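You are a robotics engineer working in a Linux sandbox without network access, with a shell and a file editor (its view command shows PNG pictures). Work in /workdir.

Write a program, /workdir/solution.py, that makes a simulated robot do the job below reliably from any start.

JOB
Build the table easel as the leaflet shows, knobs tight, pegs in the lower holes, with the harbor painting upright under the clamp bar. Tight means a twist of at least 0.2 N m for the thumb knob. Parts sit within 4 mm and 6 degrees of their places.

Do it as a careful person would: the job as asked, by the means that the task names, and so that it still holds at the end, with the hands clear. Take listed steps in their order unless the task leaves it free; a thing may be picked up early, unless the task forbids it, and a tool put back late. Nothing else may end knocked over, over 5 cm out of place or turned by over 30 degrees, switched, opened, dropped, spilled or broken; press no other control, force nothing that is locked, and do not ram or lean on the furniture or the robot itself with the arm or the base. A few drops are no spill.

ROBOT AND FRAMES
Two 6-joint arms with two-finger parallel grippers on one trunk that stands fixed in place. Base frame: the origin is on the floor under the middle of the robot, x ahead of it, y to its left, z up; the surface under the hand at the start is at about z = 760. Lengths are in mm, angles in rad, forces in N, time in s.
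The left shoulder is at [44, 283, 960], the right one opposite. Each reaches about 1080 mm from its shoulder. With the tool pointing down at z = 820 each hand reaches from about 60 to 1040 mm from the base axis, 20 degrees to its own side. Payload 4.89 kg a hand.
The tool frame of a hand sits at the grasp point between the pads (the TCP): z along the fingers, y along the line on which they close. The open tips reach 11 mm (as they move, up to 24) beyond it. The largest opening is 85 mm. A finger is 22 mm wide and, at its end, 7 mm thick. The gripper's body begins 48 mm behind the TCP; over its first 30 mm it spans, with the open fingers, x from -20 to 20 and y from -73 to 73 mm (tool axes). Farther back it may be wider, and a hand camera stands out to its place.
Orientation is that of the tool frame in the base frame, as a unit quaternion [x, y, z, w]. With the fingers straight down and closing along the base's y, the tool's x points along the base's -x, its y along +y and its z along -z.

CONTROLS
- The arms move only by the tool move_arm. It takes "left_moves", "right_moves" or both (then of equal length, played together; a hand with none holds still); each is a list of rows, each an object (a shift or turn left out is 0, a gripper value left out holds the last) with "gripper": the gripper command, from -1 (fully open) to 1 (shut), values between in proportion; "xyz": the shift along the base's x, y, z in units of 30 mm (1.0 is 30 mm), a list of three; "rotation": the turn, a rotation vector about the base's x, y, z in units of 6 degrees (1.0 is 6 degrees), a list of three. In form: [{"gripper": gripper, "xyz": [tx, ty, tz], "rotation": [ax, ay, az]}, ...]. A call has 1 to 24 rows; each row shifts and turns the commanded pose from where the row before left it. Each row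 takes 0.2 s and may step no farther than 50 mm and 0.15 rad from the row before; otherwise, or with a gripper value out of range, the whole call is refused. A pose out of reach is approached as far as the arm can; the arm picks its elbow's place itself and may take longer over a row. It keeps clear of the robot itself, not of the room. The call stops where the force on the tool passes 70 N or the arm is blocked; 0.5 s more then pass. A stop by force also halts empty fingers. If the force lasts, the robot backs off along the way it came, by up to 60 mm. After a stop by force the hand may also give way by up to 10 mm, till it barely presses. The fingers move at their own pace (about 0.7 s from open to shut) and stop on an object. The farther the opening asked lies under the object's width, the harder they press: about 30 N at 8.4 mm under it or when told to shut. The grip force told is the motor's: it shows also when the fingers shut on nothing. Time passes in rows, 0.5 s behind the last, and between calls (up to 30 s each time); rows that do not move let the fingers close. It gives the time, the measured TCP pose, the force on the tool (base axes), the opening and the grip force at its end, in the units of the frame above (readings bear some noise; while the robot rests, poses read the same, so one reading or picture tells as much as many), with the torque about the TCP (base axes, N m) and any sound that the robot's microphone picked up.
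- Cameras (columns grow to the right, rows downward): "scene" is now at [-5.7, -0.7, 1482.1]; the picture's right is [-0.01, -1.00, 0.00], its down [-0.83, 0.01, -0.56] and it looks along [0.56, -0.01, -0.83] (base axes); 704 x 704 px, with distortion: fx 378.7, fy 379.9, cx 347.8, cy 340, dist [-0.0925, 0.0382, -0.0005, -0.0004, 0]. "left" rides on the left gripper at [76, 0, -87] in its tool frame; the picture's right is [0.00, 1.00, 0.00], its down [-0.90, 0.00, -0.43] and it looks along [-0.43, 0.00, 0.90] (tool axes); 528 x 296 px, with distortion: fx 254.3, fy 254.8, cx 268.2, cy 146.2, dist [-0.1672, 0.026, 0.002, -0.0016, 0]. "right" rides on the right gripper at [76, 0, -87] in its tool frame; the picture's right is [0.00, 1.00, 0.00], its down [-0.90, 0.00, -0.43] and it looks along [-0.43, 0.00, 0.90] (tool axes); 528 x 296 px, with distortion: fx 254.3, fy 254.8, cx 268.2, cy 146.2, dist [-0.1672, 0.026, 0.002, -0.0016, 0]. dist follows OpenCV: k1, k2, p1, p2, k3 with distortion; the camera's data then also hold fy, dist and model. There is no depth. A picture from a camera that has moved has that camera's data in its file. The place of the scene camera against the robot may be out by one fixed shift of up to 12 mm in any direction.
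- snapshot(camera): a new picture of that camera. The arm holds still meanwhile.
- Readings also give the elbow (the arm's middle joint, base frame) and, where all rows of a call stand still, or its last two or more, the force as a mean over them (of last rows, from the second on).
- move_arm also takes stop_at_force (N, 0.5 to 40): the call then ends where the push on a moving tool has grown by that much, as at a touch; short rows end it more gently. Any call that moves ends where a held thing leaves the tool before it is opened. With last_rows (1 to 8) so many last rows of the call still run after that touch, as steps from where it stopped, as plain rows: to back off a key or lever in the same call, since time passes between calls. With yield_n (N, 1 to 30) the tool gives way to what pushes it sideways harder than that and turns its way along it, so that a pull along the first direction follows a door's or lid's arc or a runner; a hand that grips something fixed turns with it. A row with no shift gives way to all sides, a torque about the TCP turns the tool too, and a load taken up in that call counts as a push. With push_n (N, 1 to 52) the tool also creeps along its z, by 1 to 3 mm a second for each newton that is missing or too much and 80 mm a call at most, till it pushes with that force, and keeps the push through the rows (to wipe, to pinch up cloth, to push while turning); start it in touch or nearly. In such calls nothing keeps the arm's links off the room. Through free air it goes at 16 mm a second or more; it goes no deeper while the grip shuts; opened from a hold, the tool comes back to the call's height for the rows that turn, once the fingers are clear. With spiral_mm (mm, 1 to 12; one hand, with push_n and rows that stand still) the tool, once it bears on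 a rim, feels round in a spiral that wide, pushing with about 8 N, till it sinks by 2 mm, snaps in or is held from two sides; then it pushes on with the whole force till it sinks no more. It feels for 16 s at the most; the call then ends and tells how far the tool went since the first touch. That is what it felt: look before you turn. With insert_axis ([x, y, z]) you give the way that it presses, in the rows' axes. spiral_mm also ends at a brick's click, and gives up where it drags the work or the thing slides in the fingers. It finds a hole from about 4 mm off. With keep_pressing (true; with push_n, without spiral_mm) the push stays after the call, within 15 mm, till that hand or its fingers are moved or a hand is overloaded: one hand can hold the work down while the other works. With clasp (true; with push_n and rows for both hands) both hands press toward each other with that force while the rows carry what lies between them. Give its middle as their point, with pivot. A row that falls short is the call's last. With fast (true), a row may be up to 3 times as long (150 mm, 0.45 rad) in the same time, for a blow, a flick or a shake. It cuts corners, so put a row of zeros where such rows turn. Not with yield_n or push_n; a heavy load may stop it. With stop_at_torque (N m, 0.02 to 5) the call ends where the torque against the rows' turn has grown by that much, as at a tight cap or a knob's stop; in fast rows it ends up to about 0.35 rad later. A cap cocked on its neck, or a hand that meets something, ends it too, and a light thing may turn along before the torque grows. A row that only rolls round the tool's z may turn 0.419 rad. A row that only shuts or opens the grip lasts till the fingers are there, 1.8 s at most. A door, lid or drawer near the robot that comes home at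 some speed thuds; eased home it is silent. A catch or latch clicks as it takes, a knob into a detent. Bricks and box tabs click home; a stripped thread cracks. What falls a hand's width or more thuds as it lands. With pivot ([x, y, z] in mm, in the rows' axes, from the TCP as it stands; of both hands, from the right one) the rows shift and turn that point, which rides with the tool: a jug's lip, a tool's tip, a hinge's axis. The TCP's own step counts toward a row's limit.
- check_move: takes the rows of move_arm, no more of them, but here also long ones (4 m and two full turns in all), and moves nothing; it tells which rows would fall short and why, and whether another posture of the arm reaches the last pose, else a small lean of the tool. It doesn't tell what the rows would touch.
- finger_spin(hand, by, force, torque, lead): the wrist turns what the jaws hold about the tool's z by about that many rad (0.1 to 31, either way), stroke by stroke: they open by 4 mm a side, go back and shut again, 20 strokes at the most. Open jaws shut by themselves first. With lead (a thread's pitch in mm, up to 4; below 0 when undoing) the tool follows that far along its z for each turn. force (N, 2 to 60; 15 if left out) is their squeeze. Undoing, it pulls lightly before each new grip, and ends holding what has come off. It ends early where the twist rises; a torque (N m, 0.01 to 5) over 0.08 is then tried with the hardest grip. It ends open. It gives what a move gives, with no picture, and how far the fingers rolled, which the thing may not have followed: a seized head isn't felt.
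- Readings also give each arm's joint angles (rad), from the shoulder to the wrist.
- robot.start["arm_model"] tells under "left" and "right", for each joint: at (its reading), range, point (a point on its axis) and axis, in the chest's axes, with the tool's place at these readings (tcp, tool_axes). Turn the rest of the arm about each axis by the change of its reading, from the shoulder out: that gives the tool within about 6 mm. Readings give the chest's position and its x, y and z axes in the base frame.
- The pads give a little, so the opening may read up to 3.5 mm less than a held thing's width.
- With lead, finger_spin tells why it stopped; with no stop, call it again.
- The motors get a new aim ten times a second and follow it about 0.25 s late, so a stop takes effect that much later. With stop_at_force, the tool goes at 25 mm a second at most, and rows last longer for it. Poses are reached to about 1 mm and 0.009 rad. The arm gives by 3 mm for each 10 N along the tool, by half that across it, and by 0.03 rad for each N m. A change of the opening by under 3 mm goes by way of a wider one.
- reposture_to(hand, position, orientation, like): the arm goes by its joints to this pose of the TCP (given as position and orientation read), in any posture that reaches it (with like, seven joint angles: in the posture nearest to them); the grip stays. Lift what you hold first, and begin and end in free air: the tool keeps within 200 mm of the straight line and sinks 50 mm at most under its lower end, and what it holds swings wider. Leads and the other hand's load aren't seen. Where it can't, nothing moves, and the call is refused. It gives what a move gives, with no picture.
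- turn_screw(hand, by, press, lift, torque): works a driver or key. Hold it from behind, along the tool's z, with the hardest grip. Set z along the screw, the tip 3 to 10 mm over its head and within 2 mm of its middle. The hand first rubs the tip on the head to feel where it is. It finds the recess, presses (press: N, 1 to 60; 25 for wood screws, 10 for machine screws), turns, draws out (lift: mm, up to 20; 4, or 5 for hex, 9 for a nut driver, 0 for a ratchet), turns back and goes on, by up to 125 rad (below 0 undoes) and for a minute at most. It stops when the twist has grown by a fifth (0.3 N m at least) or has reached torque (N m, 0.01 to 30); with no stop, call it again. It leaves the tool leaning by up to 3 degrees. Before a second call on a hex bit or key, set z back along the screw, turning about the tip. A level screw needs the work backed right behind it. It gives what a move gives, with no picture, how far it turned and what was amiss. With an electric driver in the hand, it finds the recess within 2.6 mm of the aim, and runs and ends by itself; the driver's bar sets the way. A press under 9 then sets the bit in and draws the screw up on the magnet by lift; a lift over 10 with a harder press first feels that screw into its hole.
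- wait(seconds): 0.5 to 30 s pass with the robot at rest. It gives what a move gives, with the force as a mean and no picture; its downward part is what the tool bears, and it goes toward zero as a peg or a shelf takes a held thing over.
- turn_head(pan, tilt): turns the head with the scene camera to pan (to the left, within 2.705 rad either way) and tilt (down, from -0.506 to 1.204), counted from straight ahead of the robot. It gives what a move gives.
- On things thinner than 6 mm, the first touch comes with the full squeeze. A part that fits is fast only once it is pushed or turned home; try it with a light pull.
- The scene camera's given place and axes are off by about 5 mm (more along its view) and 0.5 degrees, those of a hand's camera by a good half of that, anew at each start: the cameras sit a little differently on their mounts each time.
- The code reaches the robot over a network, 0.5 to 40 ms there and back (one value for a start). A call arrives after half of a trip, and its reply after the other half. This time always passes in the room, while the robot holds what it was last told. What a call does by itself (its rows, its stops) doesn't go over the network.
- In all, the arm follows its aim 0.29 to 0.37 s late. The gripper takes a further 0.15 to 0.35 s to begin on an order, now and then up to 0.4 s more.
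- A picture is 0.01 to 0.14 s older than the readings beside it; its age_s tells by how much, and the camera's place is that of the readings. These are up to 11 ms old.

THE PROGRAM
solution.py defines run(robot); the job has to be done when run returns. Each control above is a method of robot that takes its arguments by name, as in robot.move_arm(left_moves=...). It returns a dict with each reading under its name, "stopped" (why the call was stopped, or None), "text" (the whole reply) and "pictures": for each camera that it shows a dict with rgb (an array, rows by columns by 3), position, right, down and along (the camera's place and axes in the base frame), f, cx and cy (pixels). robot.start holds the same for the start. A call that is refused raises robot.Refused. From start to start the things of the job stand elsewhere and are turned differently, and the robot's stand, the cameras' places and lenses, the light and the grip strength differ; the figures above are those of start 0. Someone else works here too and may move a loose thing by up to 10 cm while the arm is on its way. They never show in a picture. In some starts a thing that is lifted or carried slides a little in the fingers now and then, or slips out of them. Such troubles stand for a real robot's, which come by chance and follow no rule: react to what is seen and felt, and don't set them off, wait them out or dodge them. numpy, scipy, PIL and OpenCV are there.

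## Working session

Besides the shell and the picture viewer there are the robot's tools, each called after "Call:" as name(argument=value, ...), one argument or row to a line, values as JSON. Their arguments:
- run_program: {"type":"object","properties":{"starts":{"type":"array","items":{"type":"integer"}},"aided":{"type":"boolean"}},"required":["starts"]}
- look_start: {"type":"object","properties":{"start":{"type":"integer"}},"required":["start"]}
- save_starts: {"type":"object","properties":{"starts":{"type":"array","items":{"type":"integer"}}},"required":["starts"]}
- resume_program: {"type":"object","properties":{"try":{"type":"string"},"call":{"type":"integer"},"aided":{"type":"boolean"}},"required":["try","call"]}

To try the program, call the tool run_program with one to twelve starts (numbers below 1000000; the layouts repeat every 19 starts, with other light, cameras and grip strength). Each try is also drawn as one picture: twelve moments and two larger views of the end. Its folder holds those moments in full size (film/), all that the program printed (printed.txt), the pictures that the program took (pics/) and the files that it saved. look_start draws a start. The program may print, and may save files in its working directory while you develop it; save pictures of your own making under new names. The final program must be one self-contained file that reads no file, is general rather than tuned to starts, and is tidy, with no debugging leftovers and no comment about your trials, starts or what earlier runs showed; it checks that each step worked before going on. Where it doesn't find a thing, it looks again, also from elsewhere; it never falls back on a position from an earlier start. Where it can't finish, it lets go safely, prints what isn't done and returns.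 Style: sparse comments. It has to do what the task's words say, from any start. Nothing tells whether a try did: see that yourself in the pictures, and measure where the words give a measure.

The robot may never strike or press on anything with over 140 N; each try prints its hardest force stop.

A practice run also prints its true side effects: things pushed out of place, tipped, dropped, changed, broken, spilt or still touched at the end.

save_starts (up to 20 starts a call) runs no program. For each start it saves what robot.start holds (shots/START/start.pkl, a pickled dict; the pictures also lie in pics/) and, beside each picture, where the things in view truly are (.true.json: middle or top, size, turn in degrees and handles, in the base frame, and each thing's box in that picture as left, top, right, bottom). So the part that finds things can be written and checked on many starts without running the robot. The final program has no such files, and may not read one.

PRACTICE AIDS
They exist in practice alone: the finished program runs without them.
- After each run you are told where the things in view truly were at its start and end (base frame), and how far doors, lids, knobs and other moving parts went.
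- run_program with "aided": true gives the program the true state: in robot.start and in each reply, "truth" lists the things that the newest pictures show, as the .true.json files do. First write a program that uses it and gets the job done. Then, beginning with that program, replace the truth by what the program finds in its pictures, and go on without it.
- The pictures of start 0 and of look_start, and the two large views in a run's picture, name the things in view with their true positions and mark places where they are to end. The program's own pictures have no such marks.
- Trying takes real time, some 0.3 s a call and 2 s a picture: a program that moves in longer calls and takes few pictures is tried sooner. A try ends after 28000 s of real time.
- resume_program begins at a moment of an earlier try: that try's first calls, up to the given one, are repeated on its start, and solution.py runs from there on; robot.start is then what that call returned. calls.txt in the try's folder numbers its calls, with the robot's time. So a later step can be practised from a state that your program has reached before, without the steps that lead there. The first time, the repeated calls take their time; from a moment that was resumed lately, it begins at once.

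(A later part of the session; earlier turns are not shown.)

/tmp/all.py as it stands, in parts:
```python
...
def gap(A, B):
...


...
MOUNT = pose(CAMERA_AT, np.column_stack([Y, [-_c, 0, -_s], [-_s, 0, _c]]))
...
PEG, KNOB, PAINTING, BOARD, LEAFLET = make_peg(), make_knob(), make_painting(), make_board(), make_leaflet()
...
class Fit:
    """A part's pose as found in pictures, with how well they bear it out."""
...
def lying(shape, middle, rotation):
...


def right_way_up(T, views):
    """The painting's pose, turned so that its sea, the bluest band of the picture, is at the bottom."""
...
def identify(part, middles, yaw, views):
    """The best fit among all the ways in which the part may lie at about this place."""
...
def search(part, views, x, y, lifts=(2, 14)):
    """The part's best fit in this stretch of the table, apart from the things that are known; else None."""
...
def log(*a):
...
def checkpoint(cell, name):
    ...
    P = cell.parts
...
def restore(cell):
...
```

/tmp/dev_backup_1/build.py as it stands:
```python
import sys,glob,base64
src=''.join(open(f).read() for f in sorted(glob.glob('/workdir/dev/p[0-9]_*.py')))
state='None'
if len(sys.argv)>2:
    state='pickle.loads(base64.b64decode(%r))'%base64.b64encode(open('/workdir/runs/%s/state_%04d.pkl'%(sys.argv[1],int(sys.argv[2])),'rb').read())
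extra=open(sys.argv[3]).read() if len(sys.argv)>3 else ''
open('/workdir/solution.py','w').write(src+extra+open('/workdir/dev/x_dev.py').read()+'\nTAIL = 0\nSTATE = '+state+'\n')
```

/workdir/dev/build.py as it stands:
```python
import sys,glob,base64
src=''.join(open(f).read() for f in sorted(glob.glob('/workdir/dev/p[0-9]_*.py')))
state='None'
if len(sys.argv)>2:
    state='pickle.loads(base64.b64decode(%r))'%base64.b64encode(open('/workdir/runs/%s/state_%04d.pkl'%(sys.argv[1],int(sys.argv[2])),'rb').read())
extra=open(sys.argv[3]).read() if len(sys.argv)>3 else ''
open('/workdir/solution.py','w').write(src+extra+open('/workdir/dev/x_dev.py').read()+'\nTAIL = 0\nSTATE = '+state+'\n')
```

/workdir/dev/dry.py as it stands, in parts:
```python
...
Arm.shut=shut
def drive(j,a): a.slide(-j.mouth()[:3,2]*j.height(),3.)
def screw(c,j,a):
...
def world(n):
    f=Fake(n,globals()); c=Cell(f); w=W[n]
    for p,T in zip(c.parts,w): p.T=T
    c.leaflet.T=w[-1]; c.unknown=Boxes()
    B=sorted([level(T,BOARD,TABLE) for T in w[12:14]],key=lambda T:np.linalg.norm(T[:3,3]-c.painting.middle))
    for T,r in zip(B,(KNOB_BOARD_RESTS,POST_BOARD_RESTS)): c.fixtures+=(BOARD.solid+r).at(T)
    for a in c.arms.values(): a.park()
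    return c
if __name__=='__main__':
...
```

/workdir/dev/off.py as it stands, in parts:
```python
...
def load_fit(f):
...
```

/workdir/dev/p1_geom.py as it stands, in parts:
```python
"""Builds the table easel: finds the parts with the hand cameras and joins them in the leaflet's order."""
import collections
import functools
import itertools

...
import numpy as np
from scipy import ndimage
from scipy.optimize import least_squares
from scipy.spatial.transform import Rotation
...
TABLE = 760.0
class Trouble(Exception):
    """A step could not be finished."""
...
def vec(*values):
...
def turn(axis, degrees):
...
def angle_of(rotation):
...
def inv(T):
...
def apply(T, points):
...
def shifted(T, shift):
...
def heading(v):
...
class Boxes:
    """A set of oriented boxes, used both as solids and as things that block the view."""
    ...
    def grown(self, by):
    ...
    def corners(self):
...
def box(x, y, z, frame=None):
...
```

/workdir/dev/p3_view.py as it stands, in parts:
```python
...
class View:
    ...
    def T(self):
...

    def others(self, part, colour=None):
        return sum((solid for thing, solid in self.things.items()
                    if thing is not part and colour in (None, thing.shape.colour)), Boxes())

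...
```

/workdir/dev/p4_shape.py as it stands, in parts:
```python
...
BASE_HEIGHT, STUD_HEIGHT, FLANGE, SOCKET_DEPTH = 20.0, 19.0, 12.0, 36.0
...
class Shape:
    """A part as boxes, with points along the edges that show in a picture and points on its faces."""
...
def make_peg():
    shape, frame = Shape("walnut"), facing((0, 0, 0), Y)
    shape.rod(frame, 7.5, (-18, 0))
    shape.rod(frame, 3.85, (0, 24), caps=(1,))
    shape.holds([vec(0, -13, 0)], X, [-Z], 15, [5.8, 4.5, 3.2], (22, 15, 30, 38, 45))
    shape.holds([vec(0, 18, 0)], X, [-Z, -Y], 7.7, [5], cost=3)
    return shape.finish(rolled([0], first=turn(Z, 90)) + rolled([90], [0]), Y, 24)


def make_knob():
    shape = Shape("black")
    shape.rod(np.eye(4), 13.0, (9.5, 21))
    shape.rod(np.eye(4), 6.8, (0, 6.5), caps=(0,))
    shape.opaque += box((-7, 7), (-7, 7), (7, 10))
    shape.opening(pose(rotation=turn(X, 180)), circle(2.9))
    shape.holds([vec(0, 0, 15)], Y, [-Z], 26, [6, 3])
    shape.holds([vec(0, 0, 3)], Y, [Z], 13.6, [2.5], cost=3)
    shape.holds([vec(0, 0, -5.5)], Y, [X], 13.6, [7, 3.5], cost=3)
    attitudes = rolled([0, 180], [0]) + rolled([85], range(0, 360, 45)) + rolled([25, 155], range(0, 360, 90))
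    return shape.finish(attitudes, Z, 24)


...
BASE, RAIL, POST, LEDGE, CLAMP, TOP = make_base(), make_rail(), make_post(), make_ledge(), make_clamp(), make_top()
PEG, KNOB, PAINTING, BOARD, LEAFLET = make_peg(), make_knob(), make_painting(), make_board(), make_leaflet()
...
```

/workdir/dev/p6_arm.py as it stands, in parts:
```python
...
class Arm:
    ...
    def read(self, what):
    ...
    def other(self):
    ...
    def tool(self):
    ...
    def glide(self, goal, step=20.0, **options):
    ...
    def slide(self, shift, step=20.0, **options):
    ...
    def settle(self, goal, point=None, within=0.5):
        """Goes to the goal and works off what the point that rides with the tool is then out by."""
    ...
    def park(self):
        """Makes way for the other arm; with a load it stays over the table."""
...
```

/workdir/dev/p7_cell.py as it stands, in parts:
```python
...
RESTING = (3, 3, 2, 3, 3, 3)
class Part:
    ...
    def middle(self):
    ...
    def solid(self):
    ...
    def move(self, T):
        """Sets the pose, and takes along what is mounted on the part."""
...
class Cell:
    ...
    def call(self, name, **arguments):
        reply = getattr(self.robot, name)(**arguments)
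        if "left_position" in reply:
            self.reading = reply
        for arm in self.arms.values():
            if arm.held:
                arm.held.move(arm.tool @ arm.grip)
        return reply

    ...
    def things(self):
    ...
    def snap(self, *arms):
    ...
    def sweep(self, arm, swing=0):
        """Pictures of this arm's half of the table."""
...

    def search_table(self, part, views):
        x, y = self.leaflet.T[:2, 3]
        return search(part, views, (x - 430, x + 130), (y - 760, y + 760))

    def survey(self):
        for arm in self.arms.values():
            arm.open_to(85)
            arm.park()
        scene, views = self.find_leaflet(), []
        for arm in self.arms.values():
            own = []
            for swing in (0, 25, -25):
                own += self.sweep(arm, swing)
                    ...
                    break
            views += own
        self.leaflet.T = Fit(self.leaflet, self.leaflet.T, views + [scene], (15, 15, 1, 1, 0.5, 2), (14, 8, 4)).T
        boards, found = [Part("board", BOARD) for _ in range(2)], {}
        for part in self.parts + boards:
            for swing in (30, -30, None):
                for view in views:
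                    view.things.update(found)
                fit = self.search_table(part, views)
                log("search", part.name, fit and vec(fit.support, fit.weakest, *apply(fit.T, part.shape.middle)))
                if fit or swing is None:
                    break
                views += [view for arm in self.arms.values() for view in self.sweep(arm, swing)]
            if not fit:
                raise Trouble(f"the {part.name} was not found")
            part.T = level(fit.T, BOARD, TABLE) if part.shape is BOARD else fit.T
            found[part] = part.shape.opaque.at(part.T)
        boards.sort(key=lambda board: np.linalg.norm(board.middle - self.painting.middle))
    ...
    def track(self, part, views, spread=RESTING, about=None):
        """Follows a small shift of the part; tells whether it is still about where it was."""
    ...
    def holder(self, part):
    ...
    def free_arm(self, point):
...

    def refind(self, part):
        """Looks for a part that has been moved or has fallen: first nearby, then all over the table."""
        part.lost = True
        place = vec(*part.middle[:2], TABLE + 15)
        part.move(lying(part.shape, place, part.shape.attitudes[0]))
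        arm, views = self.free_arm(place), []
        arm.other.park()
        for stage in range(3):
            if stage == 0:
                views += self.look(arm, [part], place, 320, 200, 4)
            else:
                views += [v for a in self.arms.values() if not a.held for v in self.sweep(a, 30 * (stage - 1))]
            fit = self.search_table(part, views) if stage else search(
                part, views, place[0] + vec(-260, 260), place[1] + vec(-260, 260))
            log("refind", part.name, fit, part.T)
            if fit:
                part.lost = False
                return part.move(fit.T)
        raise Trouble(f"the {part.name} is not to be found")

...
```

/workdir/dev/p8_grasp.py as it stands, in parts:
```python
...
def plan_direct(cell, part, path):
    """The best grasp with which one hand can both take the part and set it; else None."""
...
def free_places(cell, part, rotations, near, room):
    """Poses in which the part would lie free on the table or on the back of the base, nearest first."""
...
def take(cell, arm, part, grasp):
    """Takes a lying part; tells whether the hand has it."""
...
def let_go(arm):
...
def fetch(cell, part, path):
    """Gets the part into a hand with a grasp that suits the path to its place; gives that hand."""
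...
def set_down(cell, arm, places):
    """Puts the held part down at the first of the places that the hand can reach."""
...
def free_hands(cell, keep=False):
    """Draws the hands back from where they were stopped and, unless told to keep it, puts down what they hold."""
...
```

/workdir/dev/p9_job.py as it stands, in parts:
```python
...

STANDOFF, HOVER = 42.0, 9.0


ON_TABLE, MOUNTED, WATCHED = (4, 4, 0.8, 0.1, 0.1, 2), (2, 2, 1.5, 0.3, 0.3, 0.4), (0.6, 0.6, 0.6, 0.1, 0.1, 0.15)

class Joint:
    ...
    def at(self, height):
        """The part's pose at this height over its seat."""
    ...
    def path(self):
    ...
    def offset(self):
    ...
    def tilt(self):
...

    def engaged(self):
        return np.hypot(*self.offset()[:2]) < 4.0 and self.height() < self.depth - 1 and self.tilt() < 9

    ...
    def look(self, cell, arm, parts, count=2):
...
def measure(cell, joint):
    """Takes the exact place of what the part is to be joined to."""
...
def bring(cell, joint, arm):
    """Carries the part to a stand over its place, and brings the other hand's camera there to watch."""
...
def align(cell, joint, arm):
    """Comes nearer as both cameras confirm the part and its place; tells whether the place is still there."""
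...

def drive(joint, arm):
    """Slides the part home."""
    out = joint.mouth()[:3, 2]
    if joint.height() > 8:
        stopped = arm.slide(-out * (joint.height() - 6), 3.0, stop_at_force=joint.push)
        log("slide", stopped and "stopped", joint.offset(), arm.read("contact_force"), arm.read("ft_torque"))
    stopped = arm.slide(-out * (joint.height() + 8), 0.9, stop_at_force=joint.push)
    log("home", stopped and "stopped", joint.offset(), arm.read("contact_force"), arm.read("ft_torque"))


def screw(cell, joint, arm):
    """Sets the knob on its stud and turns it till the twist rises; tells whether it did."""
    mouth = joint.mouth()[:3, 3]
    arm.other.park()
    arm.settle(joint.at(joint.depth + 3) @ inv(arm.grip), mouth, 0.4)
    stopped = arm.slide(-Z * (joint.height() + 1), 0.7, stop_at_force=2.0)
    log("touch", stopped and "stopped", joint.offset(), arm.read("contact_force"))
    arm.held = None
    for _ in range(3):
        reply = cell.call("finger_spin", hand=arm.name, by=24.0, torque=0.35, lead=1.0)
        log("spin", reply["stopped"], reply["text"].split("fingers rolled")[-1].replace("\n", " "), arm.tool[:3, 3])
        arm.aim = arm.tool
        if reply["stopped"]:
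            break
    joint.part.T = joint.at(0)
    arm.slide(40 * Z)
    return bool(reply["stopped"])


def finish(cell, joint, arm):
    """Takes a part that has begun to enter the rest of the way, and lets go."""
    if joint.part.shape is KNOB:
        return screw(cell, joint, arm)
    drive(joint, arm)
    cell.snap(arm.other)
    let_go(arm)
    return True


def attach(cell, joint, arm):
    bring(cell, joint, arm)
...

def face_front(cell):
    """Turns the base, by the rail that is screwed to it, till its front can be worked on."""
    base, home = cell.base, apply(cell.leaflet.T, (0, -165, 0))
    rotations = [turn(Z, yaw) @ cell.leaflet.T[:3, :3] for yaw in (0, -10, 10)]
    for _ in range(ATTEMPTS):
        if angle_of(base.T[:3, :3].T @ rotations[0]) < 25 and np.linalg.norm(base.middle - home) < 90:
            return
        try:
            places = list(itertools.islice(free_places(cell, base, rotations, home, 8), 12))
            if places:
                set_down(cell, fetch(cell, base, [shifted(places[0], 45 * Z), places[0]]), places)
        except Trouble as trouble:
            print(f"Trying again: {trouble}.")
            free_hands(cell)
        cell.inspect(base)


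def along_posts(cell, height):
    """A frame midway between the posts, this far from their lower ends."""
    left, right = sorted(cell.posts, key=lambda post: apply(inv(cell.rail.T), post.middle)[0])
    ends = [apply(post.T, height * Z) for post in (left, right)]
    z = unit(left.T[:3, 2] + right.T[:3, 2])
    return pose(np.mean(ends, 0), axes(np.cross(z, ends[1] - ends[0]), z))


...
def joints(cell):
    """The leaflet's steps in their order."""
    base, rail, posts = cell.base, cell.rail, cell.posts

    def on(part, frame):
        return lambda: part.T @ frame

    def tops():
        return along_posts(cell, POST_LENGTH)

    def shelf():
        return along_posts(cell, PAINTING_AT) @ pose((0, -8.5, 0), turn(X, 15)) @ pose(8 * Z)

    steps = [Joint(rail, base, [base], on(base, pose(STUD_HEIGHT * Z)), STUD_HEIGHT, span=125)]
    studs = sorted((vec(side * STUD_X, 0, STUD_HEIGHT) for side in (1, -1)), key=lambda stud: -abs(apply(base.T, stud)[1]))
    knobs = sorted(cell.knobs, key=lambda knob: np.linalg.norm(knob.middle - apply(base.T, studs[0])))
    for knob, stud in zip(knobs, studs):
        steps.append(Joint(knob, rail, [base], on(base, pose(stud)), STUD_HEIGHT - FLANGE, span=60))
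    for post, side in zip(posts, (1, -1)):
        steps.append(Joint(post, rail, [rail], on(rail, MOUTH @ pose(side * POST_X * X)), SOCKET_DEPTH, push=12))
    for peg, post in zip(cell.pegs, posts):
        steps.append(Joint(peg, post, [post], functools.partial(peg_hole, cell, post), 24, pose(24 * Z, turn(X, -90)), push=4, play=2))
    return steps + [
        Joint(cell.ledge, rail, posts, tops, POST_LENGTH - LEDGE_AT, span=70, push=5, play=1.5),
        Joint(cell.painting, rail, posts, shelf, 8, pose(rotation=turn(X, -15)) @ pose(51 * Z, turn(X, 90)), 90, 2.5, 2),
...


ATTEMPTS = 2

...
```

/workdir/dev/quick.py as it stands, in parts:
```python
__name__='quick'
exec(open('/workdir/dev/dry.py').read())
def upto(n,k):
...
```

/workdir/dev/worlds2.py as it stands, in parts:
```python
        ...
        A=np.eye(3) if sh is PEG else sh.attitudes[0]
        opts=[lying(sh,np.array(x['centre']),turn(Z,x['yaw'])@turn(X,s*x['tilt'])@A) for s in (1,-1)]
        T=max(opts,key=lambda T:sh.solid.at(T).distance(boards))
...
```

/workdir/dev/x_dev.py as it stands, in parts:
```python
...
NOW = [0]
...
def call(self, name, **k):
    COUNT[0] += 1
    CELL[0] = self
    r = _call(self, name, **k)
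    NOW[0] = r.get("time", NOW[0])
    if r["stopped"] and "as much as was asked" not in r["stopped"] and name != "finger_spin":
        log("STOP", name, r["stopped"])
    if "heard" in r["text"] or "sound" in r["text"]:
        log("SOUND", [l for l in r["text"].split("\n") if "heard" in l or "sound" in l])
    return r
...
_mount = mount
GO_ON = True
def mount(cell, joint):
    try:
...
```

```bash
cd /workdir; cp -r dev /tmp/dev_backup_2325; python - <<'E'
s=open('dev/p9_job.py').read()

old=s[s.index("def drive(joint, arm):"):s.index("def face_front(cell):")]
new='''def drive(joint, arm):
    """Slides the part home, giving way to the side where it binds; tells whether it was felt to arrive."""
    out = joint.mouth()[:3, 2]
    for _ in range(5):
        stopped = joint.height() > 8 and arm.slide(-out * (joint.height() - 6), 3.0, stop_at_force=joint.push)
        stopped = stopped or arm.slide(-out * (joint.height() + 8), 0.9, stop_at_force=joint.push)
        log("home", stopped and "stopped", joint.offset(), arm.read("contact_force"), arm.read("ft_torque"))
        if not stopped or joint.height() < 3:
            return bool(stopped)
        force = arm.read("contact_force")
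        arm.slide(2 * out + np.clip(0.35 * (force - out * (force @ out)), -1.5, 1.5))
    return False


def touch_stud(joint, arm):
    """Lowers the knob onto its stud; tells whether it met it."""
    arm.other.park()
    arm.settle(joint.at(joint.depth + 3) @ inv(arm.grip), joint.mouth()[:3, 3], 0.4)
    stopped = arm.slide(-Z * (joint.height() + 1), 0.7, stop_at_force=2.0)
    log("touch", stopped and "stopped", joint.offset(), arm.read("contact_force"))
    return bool(stopped)


def screw(cell, joint, arm):
    """Turns the knob down its stud; tells whether the twist rose to tight at the bottom."""
    seat, arm.held = arm.tool[2, 3] - joint.height(), None
    for _ in range(3):
        reply = cell.call("finger_spin", hand=arm.name, by=20.0, torque=TIGHT, lead=1.0)
        log("spin", reply["stopped"], reply["text"].split("fingers rolled")[-1][:9].strip(), arm.tool[:3, 3], arm.tool[2, 3] - seat)
        arm.aim = arm.tool
        if reply["stopped"]:
            break
    tight = "twist" in (reply["stopped"] or "") and arm.tool[2, 3] < seat + 4
    joint.part.T = joint.at(0)
    arm.slide(40 * Z)
    return tight


def finish(cell, joint, arm):
    """Takes a part that has begun to enter the rest of the way and lets go; tells whether it was felt to be home."""
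    if joint.part.shape is KNOB:
        return screw(cell, joint, arm)
    felt = drive(joint, arm)
    cell.snap(arm.other)
    let_go(arm)
    return felt


def attach(cell, joint, arm):
    bring(cell, joint, arm)
    aligned = align(cell, joint, arm)
    checkpoint(cell, "aligned " + joint.part.name)
    if aligned and (touch_stud if joint.part.shape is KNOB else enter)(joint, arm):
        return finish(cell, joint, arm)
    arm.glide(joint.path()[0] @ inv(arm.grip), 8.0)
    raise Trouble(f"the {joint.part.name} did not go in" if aligned else "the easel has moved")


def follow_up(cell, joint):
    """Takes hold again of a part that stopped short of its seat, and finishes it."""
    part = joint.part
    taking = plan_direct(cell, part, [part.T, joint.at(0)])
    if taking is None:
        raise Trouble(f"the {part.name} is stuck out of reach")
    part.T = part.T @ taking.symmetry
    joint.push *= 1.4
    return take(cell, taking.arm, part, taking.grasp) and finish(cell, joint, taking.arm)


def seated(cell, joint, felt):
    """Looks whether the part is in its place; it counts as lost if it is not on the way there either."""
    part, views = joint.part, cell.snap(*cell.arms.values())
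    about, spread = inv(joint.at(0)) @ joint.mouth(), (1.5, 1.5, 3, *[joint.play] * 3)
    for again in (False, True):
        if again:
            arm = cell.free_arm(part.middle)
            arm.other.park()
            views = joint.look(cell, arm, [part]) if part.shape is POST else cell.look(
                arm, [part], part.middle, 170 + joint.span / 2, 2 * joint.span)
            cell.track(cell.base, views, ON_TABLE)
        fit = max((Fit(part, joint.at(height), views, spread, (6, 3, 2.5), about)
                   for height in np.arange(0, joint.depth, 5)), key=lambda fit: fit.merit)
        log("seat", part.name, fit, joint.at(0))
        if fit.good or (again and felt and not fit.refuted):
            part.lost = False
            part.move(fit.T if fit.good else joint.at(0))
            log("result", joint.offset(), joint.tilt())
            if joint.home():
                return True
    part.lost = part.lost or not fit.good
    return False


def attempt_joint(cell, joint):
    """One attempt at the joint, from wherever the part now is; tells whether it is done."""
    part = joint.part
    if part.lost and part.shape is not KNOB and joint.near() and seated(cell, joint, False):
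        return True
    if cell.holder(part) is None and not part.lost and joint.engaged():
        felt = follow_up(cell, joint)
    else:
        measure(cell, joint)
        felt = attach(cell, joint, cell.holder(part) or fetch(cell, part, joint.path()))
    return seated(cell, joint, felt) and (felt or part.shape is not KNOB)


def mount(cell, joint):
    part = joint.part
    for attempt in range(ATTEMPTS):
        try:
            if attempt:
                free_hands(cell, keep=attempt % 2 or part is cell.painting)
            if attempt_joint(cell, joint):
                part.placed = True
                joint.owner.carried.append(part)
                return
        except Trouble as trouble:
            print(f"Trying again: {trouble}.")
    raise Trouble(f"the {part.name} is not in its place")


'''
s=s.replace(old,new)
s=s.replace('''    def engaged(self):
''','''    def near(self):
        return np.hypot(*self.offset()[:2]) < 15 and self.height() < self.depth + STANDOFF + 15

    def engaged(self):
''')
s=s.replace('''STANDOFF, HOVER = 42.0, 9.0


ON_TABLE''','''STANDOFF, HOVER, TIGHT, ATTEMPTS = 42.0, 9.0, 0.35, 5
ON_TABLE''')
old=s[s.index("def face_front(cell):"):s.index("def along_posts(")]
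new='''def face_front(cell):
    """Turns the base, by the rail that is screwed to it, till its front can be worked on."""
    base, home = cell.base, apply(cell.leaflet.T, (0, -165, 0))
    rotations = [turn(Z, yaw) @ cell.leaflet.T[:3, :3] for yaw in (0, -10, 10)]
    for _ in range(ATTEMPTS):
        if angle_of(base.T[:3, :3].T @ rotations[0]) < 25 and np.linalg.norm(base.middle - home) < 90:
            return
        try:
            places = list(itertools.islice(free_places(cell, base, rotations, home, 8), 12))
            if not places:
                return
            set_down(cell, fetch(cell, base, [shifted(places[0], 45 * Z), places[0]]), places)
        except Trouble as trouble:
            print(f"Trying again: {trouble}.")
            free_hands(cell)
        cell.inspect(base)


'''
s=s.replace(old,new)
old=s[s.index("ATTEMPTS = 2"):]
new='''def review(cell, steps):
    """A last look at the whole easel from both sides; a part that is plainly not in its place is not done."""
    views = []
    for arm in cell.arms.values():
        arm.other.park()
        views += cell.look(arm, [joint.part for joint in steps], cell.ledge.middle, 300, 200, 1, -cell.rail.T[:3, 1])
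    cell.track(cell.base, views, ON_TABLE)
    for joint in steps:
        fit = Fit(joint.part, joint.part.T, views, MOUNTED, (4, 2.5))
        log("review", joint.part.name, fit, joint.part.T)
        joint.part.placed = not fit.refuted


def withdraw(cell):
    for step in (functools.partial(free_hands, cell), *(arm.park for arm in cell.arms.values())):
        try:
            step()
        except Trouble as trouble:
            print(f"While withdrawing: {trouble}.")


def run(robot):
    cell = Cell(robot)
    try:
        if not restore(cell):
            cell.survey()
        steps = joints(cell)
        for joint in steps:
            if not joint.part.placed:
                checkpoint(cell, joint.part.name)
                if joint.part is cell.posts[0]:
                    face_front(cell)
                mount(cell, joint)
        checkpoint(cell, "end")
        review(cell, steps)
    except Trouble as trouble:
        print(f"Giving up: {trouble}.")
    withdraw(cell)
    missing = [part.name for part in cell.parts[1:] if not part.placed]
    print("Not in place: " + ", ".join(missing) + "." if missing else "The easel is built.")
'''
s=s.replace(old,new)
s=s.replace("span=70, push=5, play=1.5)","span=70, push=6, play=1.5)")
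open('dev/p9_job.py','w').write(s)

s=open('dev/p7_cell.py').read()
old=s[s.index("    def refind(self, part):"):]
new='''    def examine(self, part):
        """Takes a close look at a loose part; tells whether it is about where it was thought to be."""
        size, arm = (part.shape.high - part.shape.low).max(), self.free_arm(part.middle)
        part.lost = False
        arm.other.park()
        views = self.look(arm, [part], part.middle, 165 + size / 5, size, 3 if part.shape is KNOB else 2)
        fit = Fit(part, part.T, views, RESTING, (10, 5, 2.5))
        log("track", part.name, fit, part.T)
        if views and not part.carried:
            rival = identify(part, [part.middle], heading(part.T[:3, :3] @ part.shape.attitudes[0].T @ X), views)
            log("rival", part.name, rival, part.T, fit.merit, rival.merit)
            if rival.good and (not fit.good or rival.merit > 1.08 * fit.merit + 10):
                fit = rival
        part.lost = not fit.good
        if fit.good:
            part.move(right_way_up(fit.T, views) if part is self.painting else fit.T)
        return fit.good

    def candidates(self, part, views, x, y):
        """Fits of the part in this stretch of the table, then on the base; each is left out once it is given."""
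        on_base = [view.without(self.base) for view in views if self.base is not part and part.shape.filling != "wood"]
        for pictures, lifts in ((views, (2, 14)), (views, (2, 14)), (on_base, (BASE_HEIGHT,))):
            fit = search(part, pictures, x, y, lifts)
            log("refind", part.name, fit, part.T)
            if fit and fit.length > 90:
                yield fit
                for view in views + on_base:
                    view.things[Part("decoy", part.shape)] = part.shape.solid.at(fit.T).grown(3)

    def refind(self, part):
        """Looks for a part that has been moved or has fallen: first nearby, then all over the table."""
        for arm in self.arms.values():
            arm.park()
        part.lost, views, corners = True, [], part.solid().corners()
        place, low, high = vec(*part.middle[:2], TABLE + 15), corners.min(0) - 100, corners.max(0) + 100
        if high[2] > TABLE + 250 and part.carried:
            self.unknown = box((low[0], high[0]), (low[1], high[1]), (TABLE, high[2] - 100))
        for stage in range(3):
            part.move(lying(part.shape, place, part.shape.attitudes[0]))
            if stage == 0:
                views += self.look(self.free_arm(place), [part], place, 320, 200, 4)
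            for arm in self.arms.values() if stage else ():
                arm.other.park()
                views += [] if arm.held else self.sweep(arm, 30 * (stage - 1))
            for fit in self.candidates(part, views, *(self.table() if stage else place[:2, None] + (-260, 260))):
                part.move(fit.T)
                self.unknown = Boxes()
                if self.examine(part):
                    return
        part.move(lying(part.shape, place, part.shape.attitudes[0]))
        raise Trouble(f"the {part.name} is not to be found")

    def inspect(self, part):
        if part.lost or not self.examine(part):
            self.refind(part)
'''
s=s.replace(old,new)
old=s[s.index("    def search_table(self, part, views):"):s.index("    def survey(self):")]
new='''    def table(self):
        x, y = self.leaflet.T[:2, 3]
        return (x - 430, x + 130), (y - 760, y + 760)

'''
s=s.replace(old,new).replace("fit = self.search_table(part, views)\n","fit = search(part, views, *self.table())\n")
s=s.replace('''        reply = getattr(self.robot, name)(**arguments)
''','''        try:
            reply = getattr(self.robot, name)(**arguments)
        except self.robot.Refused as refusal:
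            for arm in self.arms.values():
                arm.aim = arm.tool
            raise Trouble(f"{name} was refused ({refusal})") from refusal
''')
open('dev/p7_cell.py','w').write(s)

s=open('dev/p3_view.py').read()
s=s.replace('''    def others(self, part, colour=None):''','''    def without(self, part):
        view = copy.copy(self)
        view.things = {thing: solid for thing, solid in self.things.items() if thing is not part}
        return view

    def others(self, part, colour=None):''')
open('dev/p3_view.py','w').write(s)
s=open('dev/p1_geom.py').read()
s=s.replace("import collections\n","import collections\nimport copy\n").replace("from scipy import ndimage\n","")
open('dev/p1_geom.py','w').write(s)
s=open('dev/p4_shape.py').read()
s=s.replace('shape, frame = Shape("walnut"), facing','shape, frame = Shape("walnut", proof=0.35), facing').replace('shape = Shape("black")','shape = Shape("black", proof=0.36)')
open('dev/p4_shape.py','w').write(s)
E
grep -n ndimage dev/p*.py; cat dev/off.py dev/t_refit.py; cat /tmp/dry1.txt /tmp/dry2.txt
```

```text
import sys,glob,pickle,time,types
sys.path.insert(0,'/workdir/dev')
src=''.join(open(f).read() for f in sorted(glob.glob('/workdir/dev/p[0-9]_*.py')))+open('/workdir/dev/x_dev.py').read()
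open('/tmp/all.py','w').write(src)
exec(compile(src,'/tmp/all.py','exec'),globals())
from fake import Fake
def load(run,call):
    global STATE
    STATE=pickle.load(open(f'/workdir/runs/{run}/state_{call:04d}.pkl','rb'))
    f=Fake(int(run.split('start')[1])%19,globals()); f.start['arm_model']=STATE['model']
    f.start.update(STATE.get('reading',{})); f.r=dict(f.start)
    c=Cell(f); restore(c); return c
DRAW[0]=False

import json,os
def picture(f):
    d=json.load(open(f[:-4]+'.json')); d['rgb']=cv2.imread(f)[:,:,::-1].copy(); return d
PARTS=[Part(n,s) for n,s in [('base',BASE),('rail',RAIL),('ledge',LEDGE),('post',POST),('post',POST),('top',TOP),('clamp',CLAMP),('painting',PAINTING),('peg',PEG),('peg',PEG),('knob',KNOB),('knob',KNOB)]]
def load_fit(f):
    d=pickle.load(open(f,'rb')); run=os.path.dirname(f); vs=[]
    idx={g[:-5]+'.png':np.array(json.load(open(g))['position']) for g in sorted(glob.glob(run+'/pics/*.json')) if 'true' not in g}
    last=''
    for given,cam,bl,th in d['views']:
        c=Camera(); vars(c).update(cam)
        cand=[g for g in idx if np.linalg.norm(idx[g]-given[:3,3])<1e-3]
        for g in cand:
            v=View(picture(g),c,Boxes(**bl),{PARTS[i]:Boxes(**b) for i,b in th.items()}); v.file=g; v.cam=g.split('_')[-1][:-4]
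            v.cands=cand
            if len(d['views'])>0 and 'sums' in d and abs(v.rgb.sum()-d['sums'][len(vs)])<1: break
        vs.append(v)
    p=PARTS[d['part']]; p.T=d['T']
    return p,vs,d['args']
def show(p,T,vs,f='/tmp/m.png',sc=2):
    ims=[]
    for v in vs:
        im=cv2.resize(np.clip(255*(v.rgb/255.)**0.8*1.15,0,255).astype(np.uint8),None,fx=sc,fy=sc,interpolation=cv2.INTER_CUBIC)
        e=edge_evidence(p,T,v,2.5)
        if e is not None:
            uv=(v.project(apply(T,e[0]))+.5)*sc-.5
            m=(e[4]*np.exp(-.5*(e[3]/np.maximum(1,.6/e[2])[:,None])**2)).max(1)
            for q,k,r in zip(uv,m,e[5]): cv2.circle(im,tuple(int(t) for t in np.round(q*16)),20,((0,255,0) if r else (0,255,255)) if k>.4 else ((255,0,255) if r else (0,0,255)),-1,cv2.LINE_AA,4)
        ims.append(im[::-1,::-1])
    ims+=[ims[0]*0]*(len(ims)%2)
    cv2.imwrite(f,np.vstack([np.hstack(ims[i:i+2]) for i in range(0,len(ims),2)])[:,:,::-1])
exec(open('/workdir/dev/off.py').read())
for f in sorted(sum((glob.glob(a) for a in sys.argv[1:]),[])):
    p,vs,(start,a,k)=load_fit(f); fit=Fit(p,start,vs,*a,**k); D=inv(p.T)@fit.T
    print(os.path.basename(f)[4:-4],p.name,'%.2f %.2f %d'%(fit.support,fit.weakest,fit.length),D[:3,3].round(1))
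   handover painting [ 664. -147. 1018.]
   handover clamp bar [ 761. -248.  905.]
14 ok rows 4314 calls 364 cpu 119
   handover peg [ 612.  -66. 1036.]
   handover peg [ 612.  -66. 1036.]
   handover painting [ 614. -241. 1015.]
0 ok rows 4412 calls 374 cpu 135
```

```bash
cd /workdir; export OMP_NUM_THREADS=1; sed -i "s/turn(X,s\*x\['tilt'\])/turn(X,s*x['tilt']*(sh is not PEG))/" dev/worlds2.py; cat > /tmp/t6.py <<'E'
exec(open('/workdir/dev/off.py').read())
for f in ['0334_track_3','0397_track_4','0457_track_8','0529_track_9','0859_track_2','0928_track_7','1038_track_6','1189_track_5']:
    p,vs,(start,a,k)=load_fit('/workdir/runs/012_start0/fit_%s.pkl'%f); p.T=start; t=time.time()
    fit=Fit(p,start,vs,*a,**k)
    r=identify(p,[p.middle],heading(p.T[:3,:3]@p.shape.attitudes[0].T@X),vs)
    flip=Fit(p,lying(p.shape,apply(fit.T,p.shape.middle),turn(Z,180)@fit.T[:3,:3]),vs,*a,**k)
    print(f,p.name,'%.0f %.0f flip %.0f'%(fit.merit,r.merit,flip.merit),np.array(gap(fit.T,r.T)).round(1),round(time.time()-t,1), gap(right_way_up(fit.T,vs),fit.T) if p.shape is PAINTING else '')
E
python /tmp/t6.py; cat /tmp/dry1.txt /tmp/dry2.txt
```

```text
0334_track_3 post 763 764 flip 582 [  0.  179.9] 2.1 
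0397_track_4 post 825 822 flip 619 [  0.  179.8] 1.9 
0457_track_8 peg 178 178 flip 26 [0.1 8.6] 0.7 
0529_track_9 peg 158 160 flip 36 [0. 3.] 0.7 
0859_track_2 ledge 1242 1248 flip 270 [0.1 0.1] 3.3 
0928_track_7 painting 1273 1278 flip 1271 [0. 0.] 0.8 (np.float64(0.0), np.float64(180.0))
1038_track_6 clamp 703 717 flip 150 [0.3 1.4] 3.8 
1189_track_5 top 349 350 flip 351 [0.  0.2] 1.6 
   handover painting [ 664. -147. 1018.]
   handover clamp bar [ 761. -248.  905.]
14 ok rows 4314 calls 364 cpu 119
   handover peg [ 612.  -66. 1036.]
   handover peg [ 612.  -66. 1036.]
   handover painting [ 614. -241. 1015.]
0 ok rows 4412 calls 374 cpu 135
```

```bash
cd /workdir; export OMP_NUM_THREADS=1; python - <<'E'
s=open('dev/dry.py').read()
s=s.replace("def drive(j,a): a.slide(-j.mouth()[:3,2]*j.height(),3.)","def drive(j,a): a.slide(-j.mouth()[:3,2]*j.height(),3.); return True\ndef right_way_up(T,v): return T\ndef touch_stud(j,a): return True")
s=s.replace("        for a in c.arms.values(): a.park()\n        print(n,'ok","        review(c,joints(c))\n        for a in c.arms.values(): a.park()\n        print(n,'ok")
open('dev/dry.py','w').write(s)
s=open('dev/x_dev.py').read()
s=s.replace('''    NOW[0] = r.get("time", NOW[0])
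''','''    NOW[0] = r.get("time", NOW[0])
    if NOW[0] > LIMIT:
        raise RuntimeError("dev time limit")
''').replace("GO_ON = True","GO_ON = True\nATTEMPTS, LIMIT = 3, 3100")
open('dev/x_dev.py','w').write(s)
E
python dev/worlds2.py >/dev/null; cat > /tmp/t7.py <<'E'
exec(open('/workdir/dev/quick.py').read())
c,j=upto(3,10)
VERBOSE=('plan','refind')
mount(c,j); review(c,joints(c)); withdraw(c); print('ok')
# refind path
c,j=upto(3,5)
def search(part,views,x,y,lifts=(2,14)):
    CNT[0]+=1
    print('search',np.array(x).round(),np.array(y).round(),lifts,len(views))
    if CNT[0]<5: return None
    f=Fit(part,TRUE); f.length=200; return f
class V(types.SimpleNamespace):
    def without(s,p): return s
def snap(c,*arms): return [V(eye=(a.tool@MOUNT)[:3,3],things={}) for a in arms]
Cell.snap=snap
VERBOSE=()
for p in (j.part,c.base):
    CNT=[0]; TRUE=p.T.copy(); p.lost=True; c.inspect(p); print(p.name,p.lost,gap(p.T,TRUE))
E
python /tmp/t7.py;  cat /tmp/dry1.txt /tmp/dry2.txt
```

```text
[7 0s] plan top rail right 1.30 0.67 14.00 [-6.6  0.  29.2] r=[  0. 160.   0.]
ok
search [361. 881.] [-624. -104.] (2, 14) 4
search [361. 881.] [-624. -104.] (2, 14) 4
search [361. 881.] [-624. -104.] (20.0,) 4
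search [396. 956.] [-760.  760.] (2, 14) 16
search [396. 956.] [-760.  760.] (2, 14) 16
peg False (np.float64(5.684341886080802e-14), np.float64(2.5444437451708134e-14))
search [407. 927.] [-247.  273.] (2, 14) 4
search [407. 927.] [-247.  273.] (2, 14) 4
search [407. 927.] [-247.  273.] (20.0,) 0
   travel left False 1 0 sweep refind
   travel left False 1 0 sweep refind
   travel right False 1 0 sweep refind
   travel right False 1 0 sweep refind
search [396. 956.] [-760.  760.] (2, 14) 12
search [396. 956.] [-760.  760.] (2, 14) 12
base False (np.float64(1.1370071466249427e-13), np.float64(2.5444437451708134e-14))
   handover painting [ 664. -147. 1018.]
   handover clamp bar [ 761. -248.  905.]
14 ok rows 4314 calls 364 cpu 119
   handover peg [ 612.  -66. 1036.]
   handover peg [ 612.  -66. 1036.]
   handover painting [ 614. -241. 1015.]
0 ok rows 4412 calls 374 cpu 135
```

```bash
cd /workdir; python dev/build.py; python -c "import ast;ast.parse(open('solution.py').read())"
```

```text
(no output)
```

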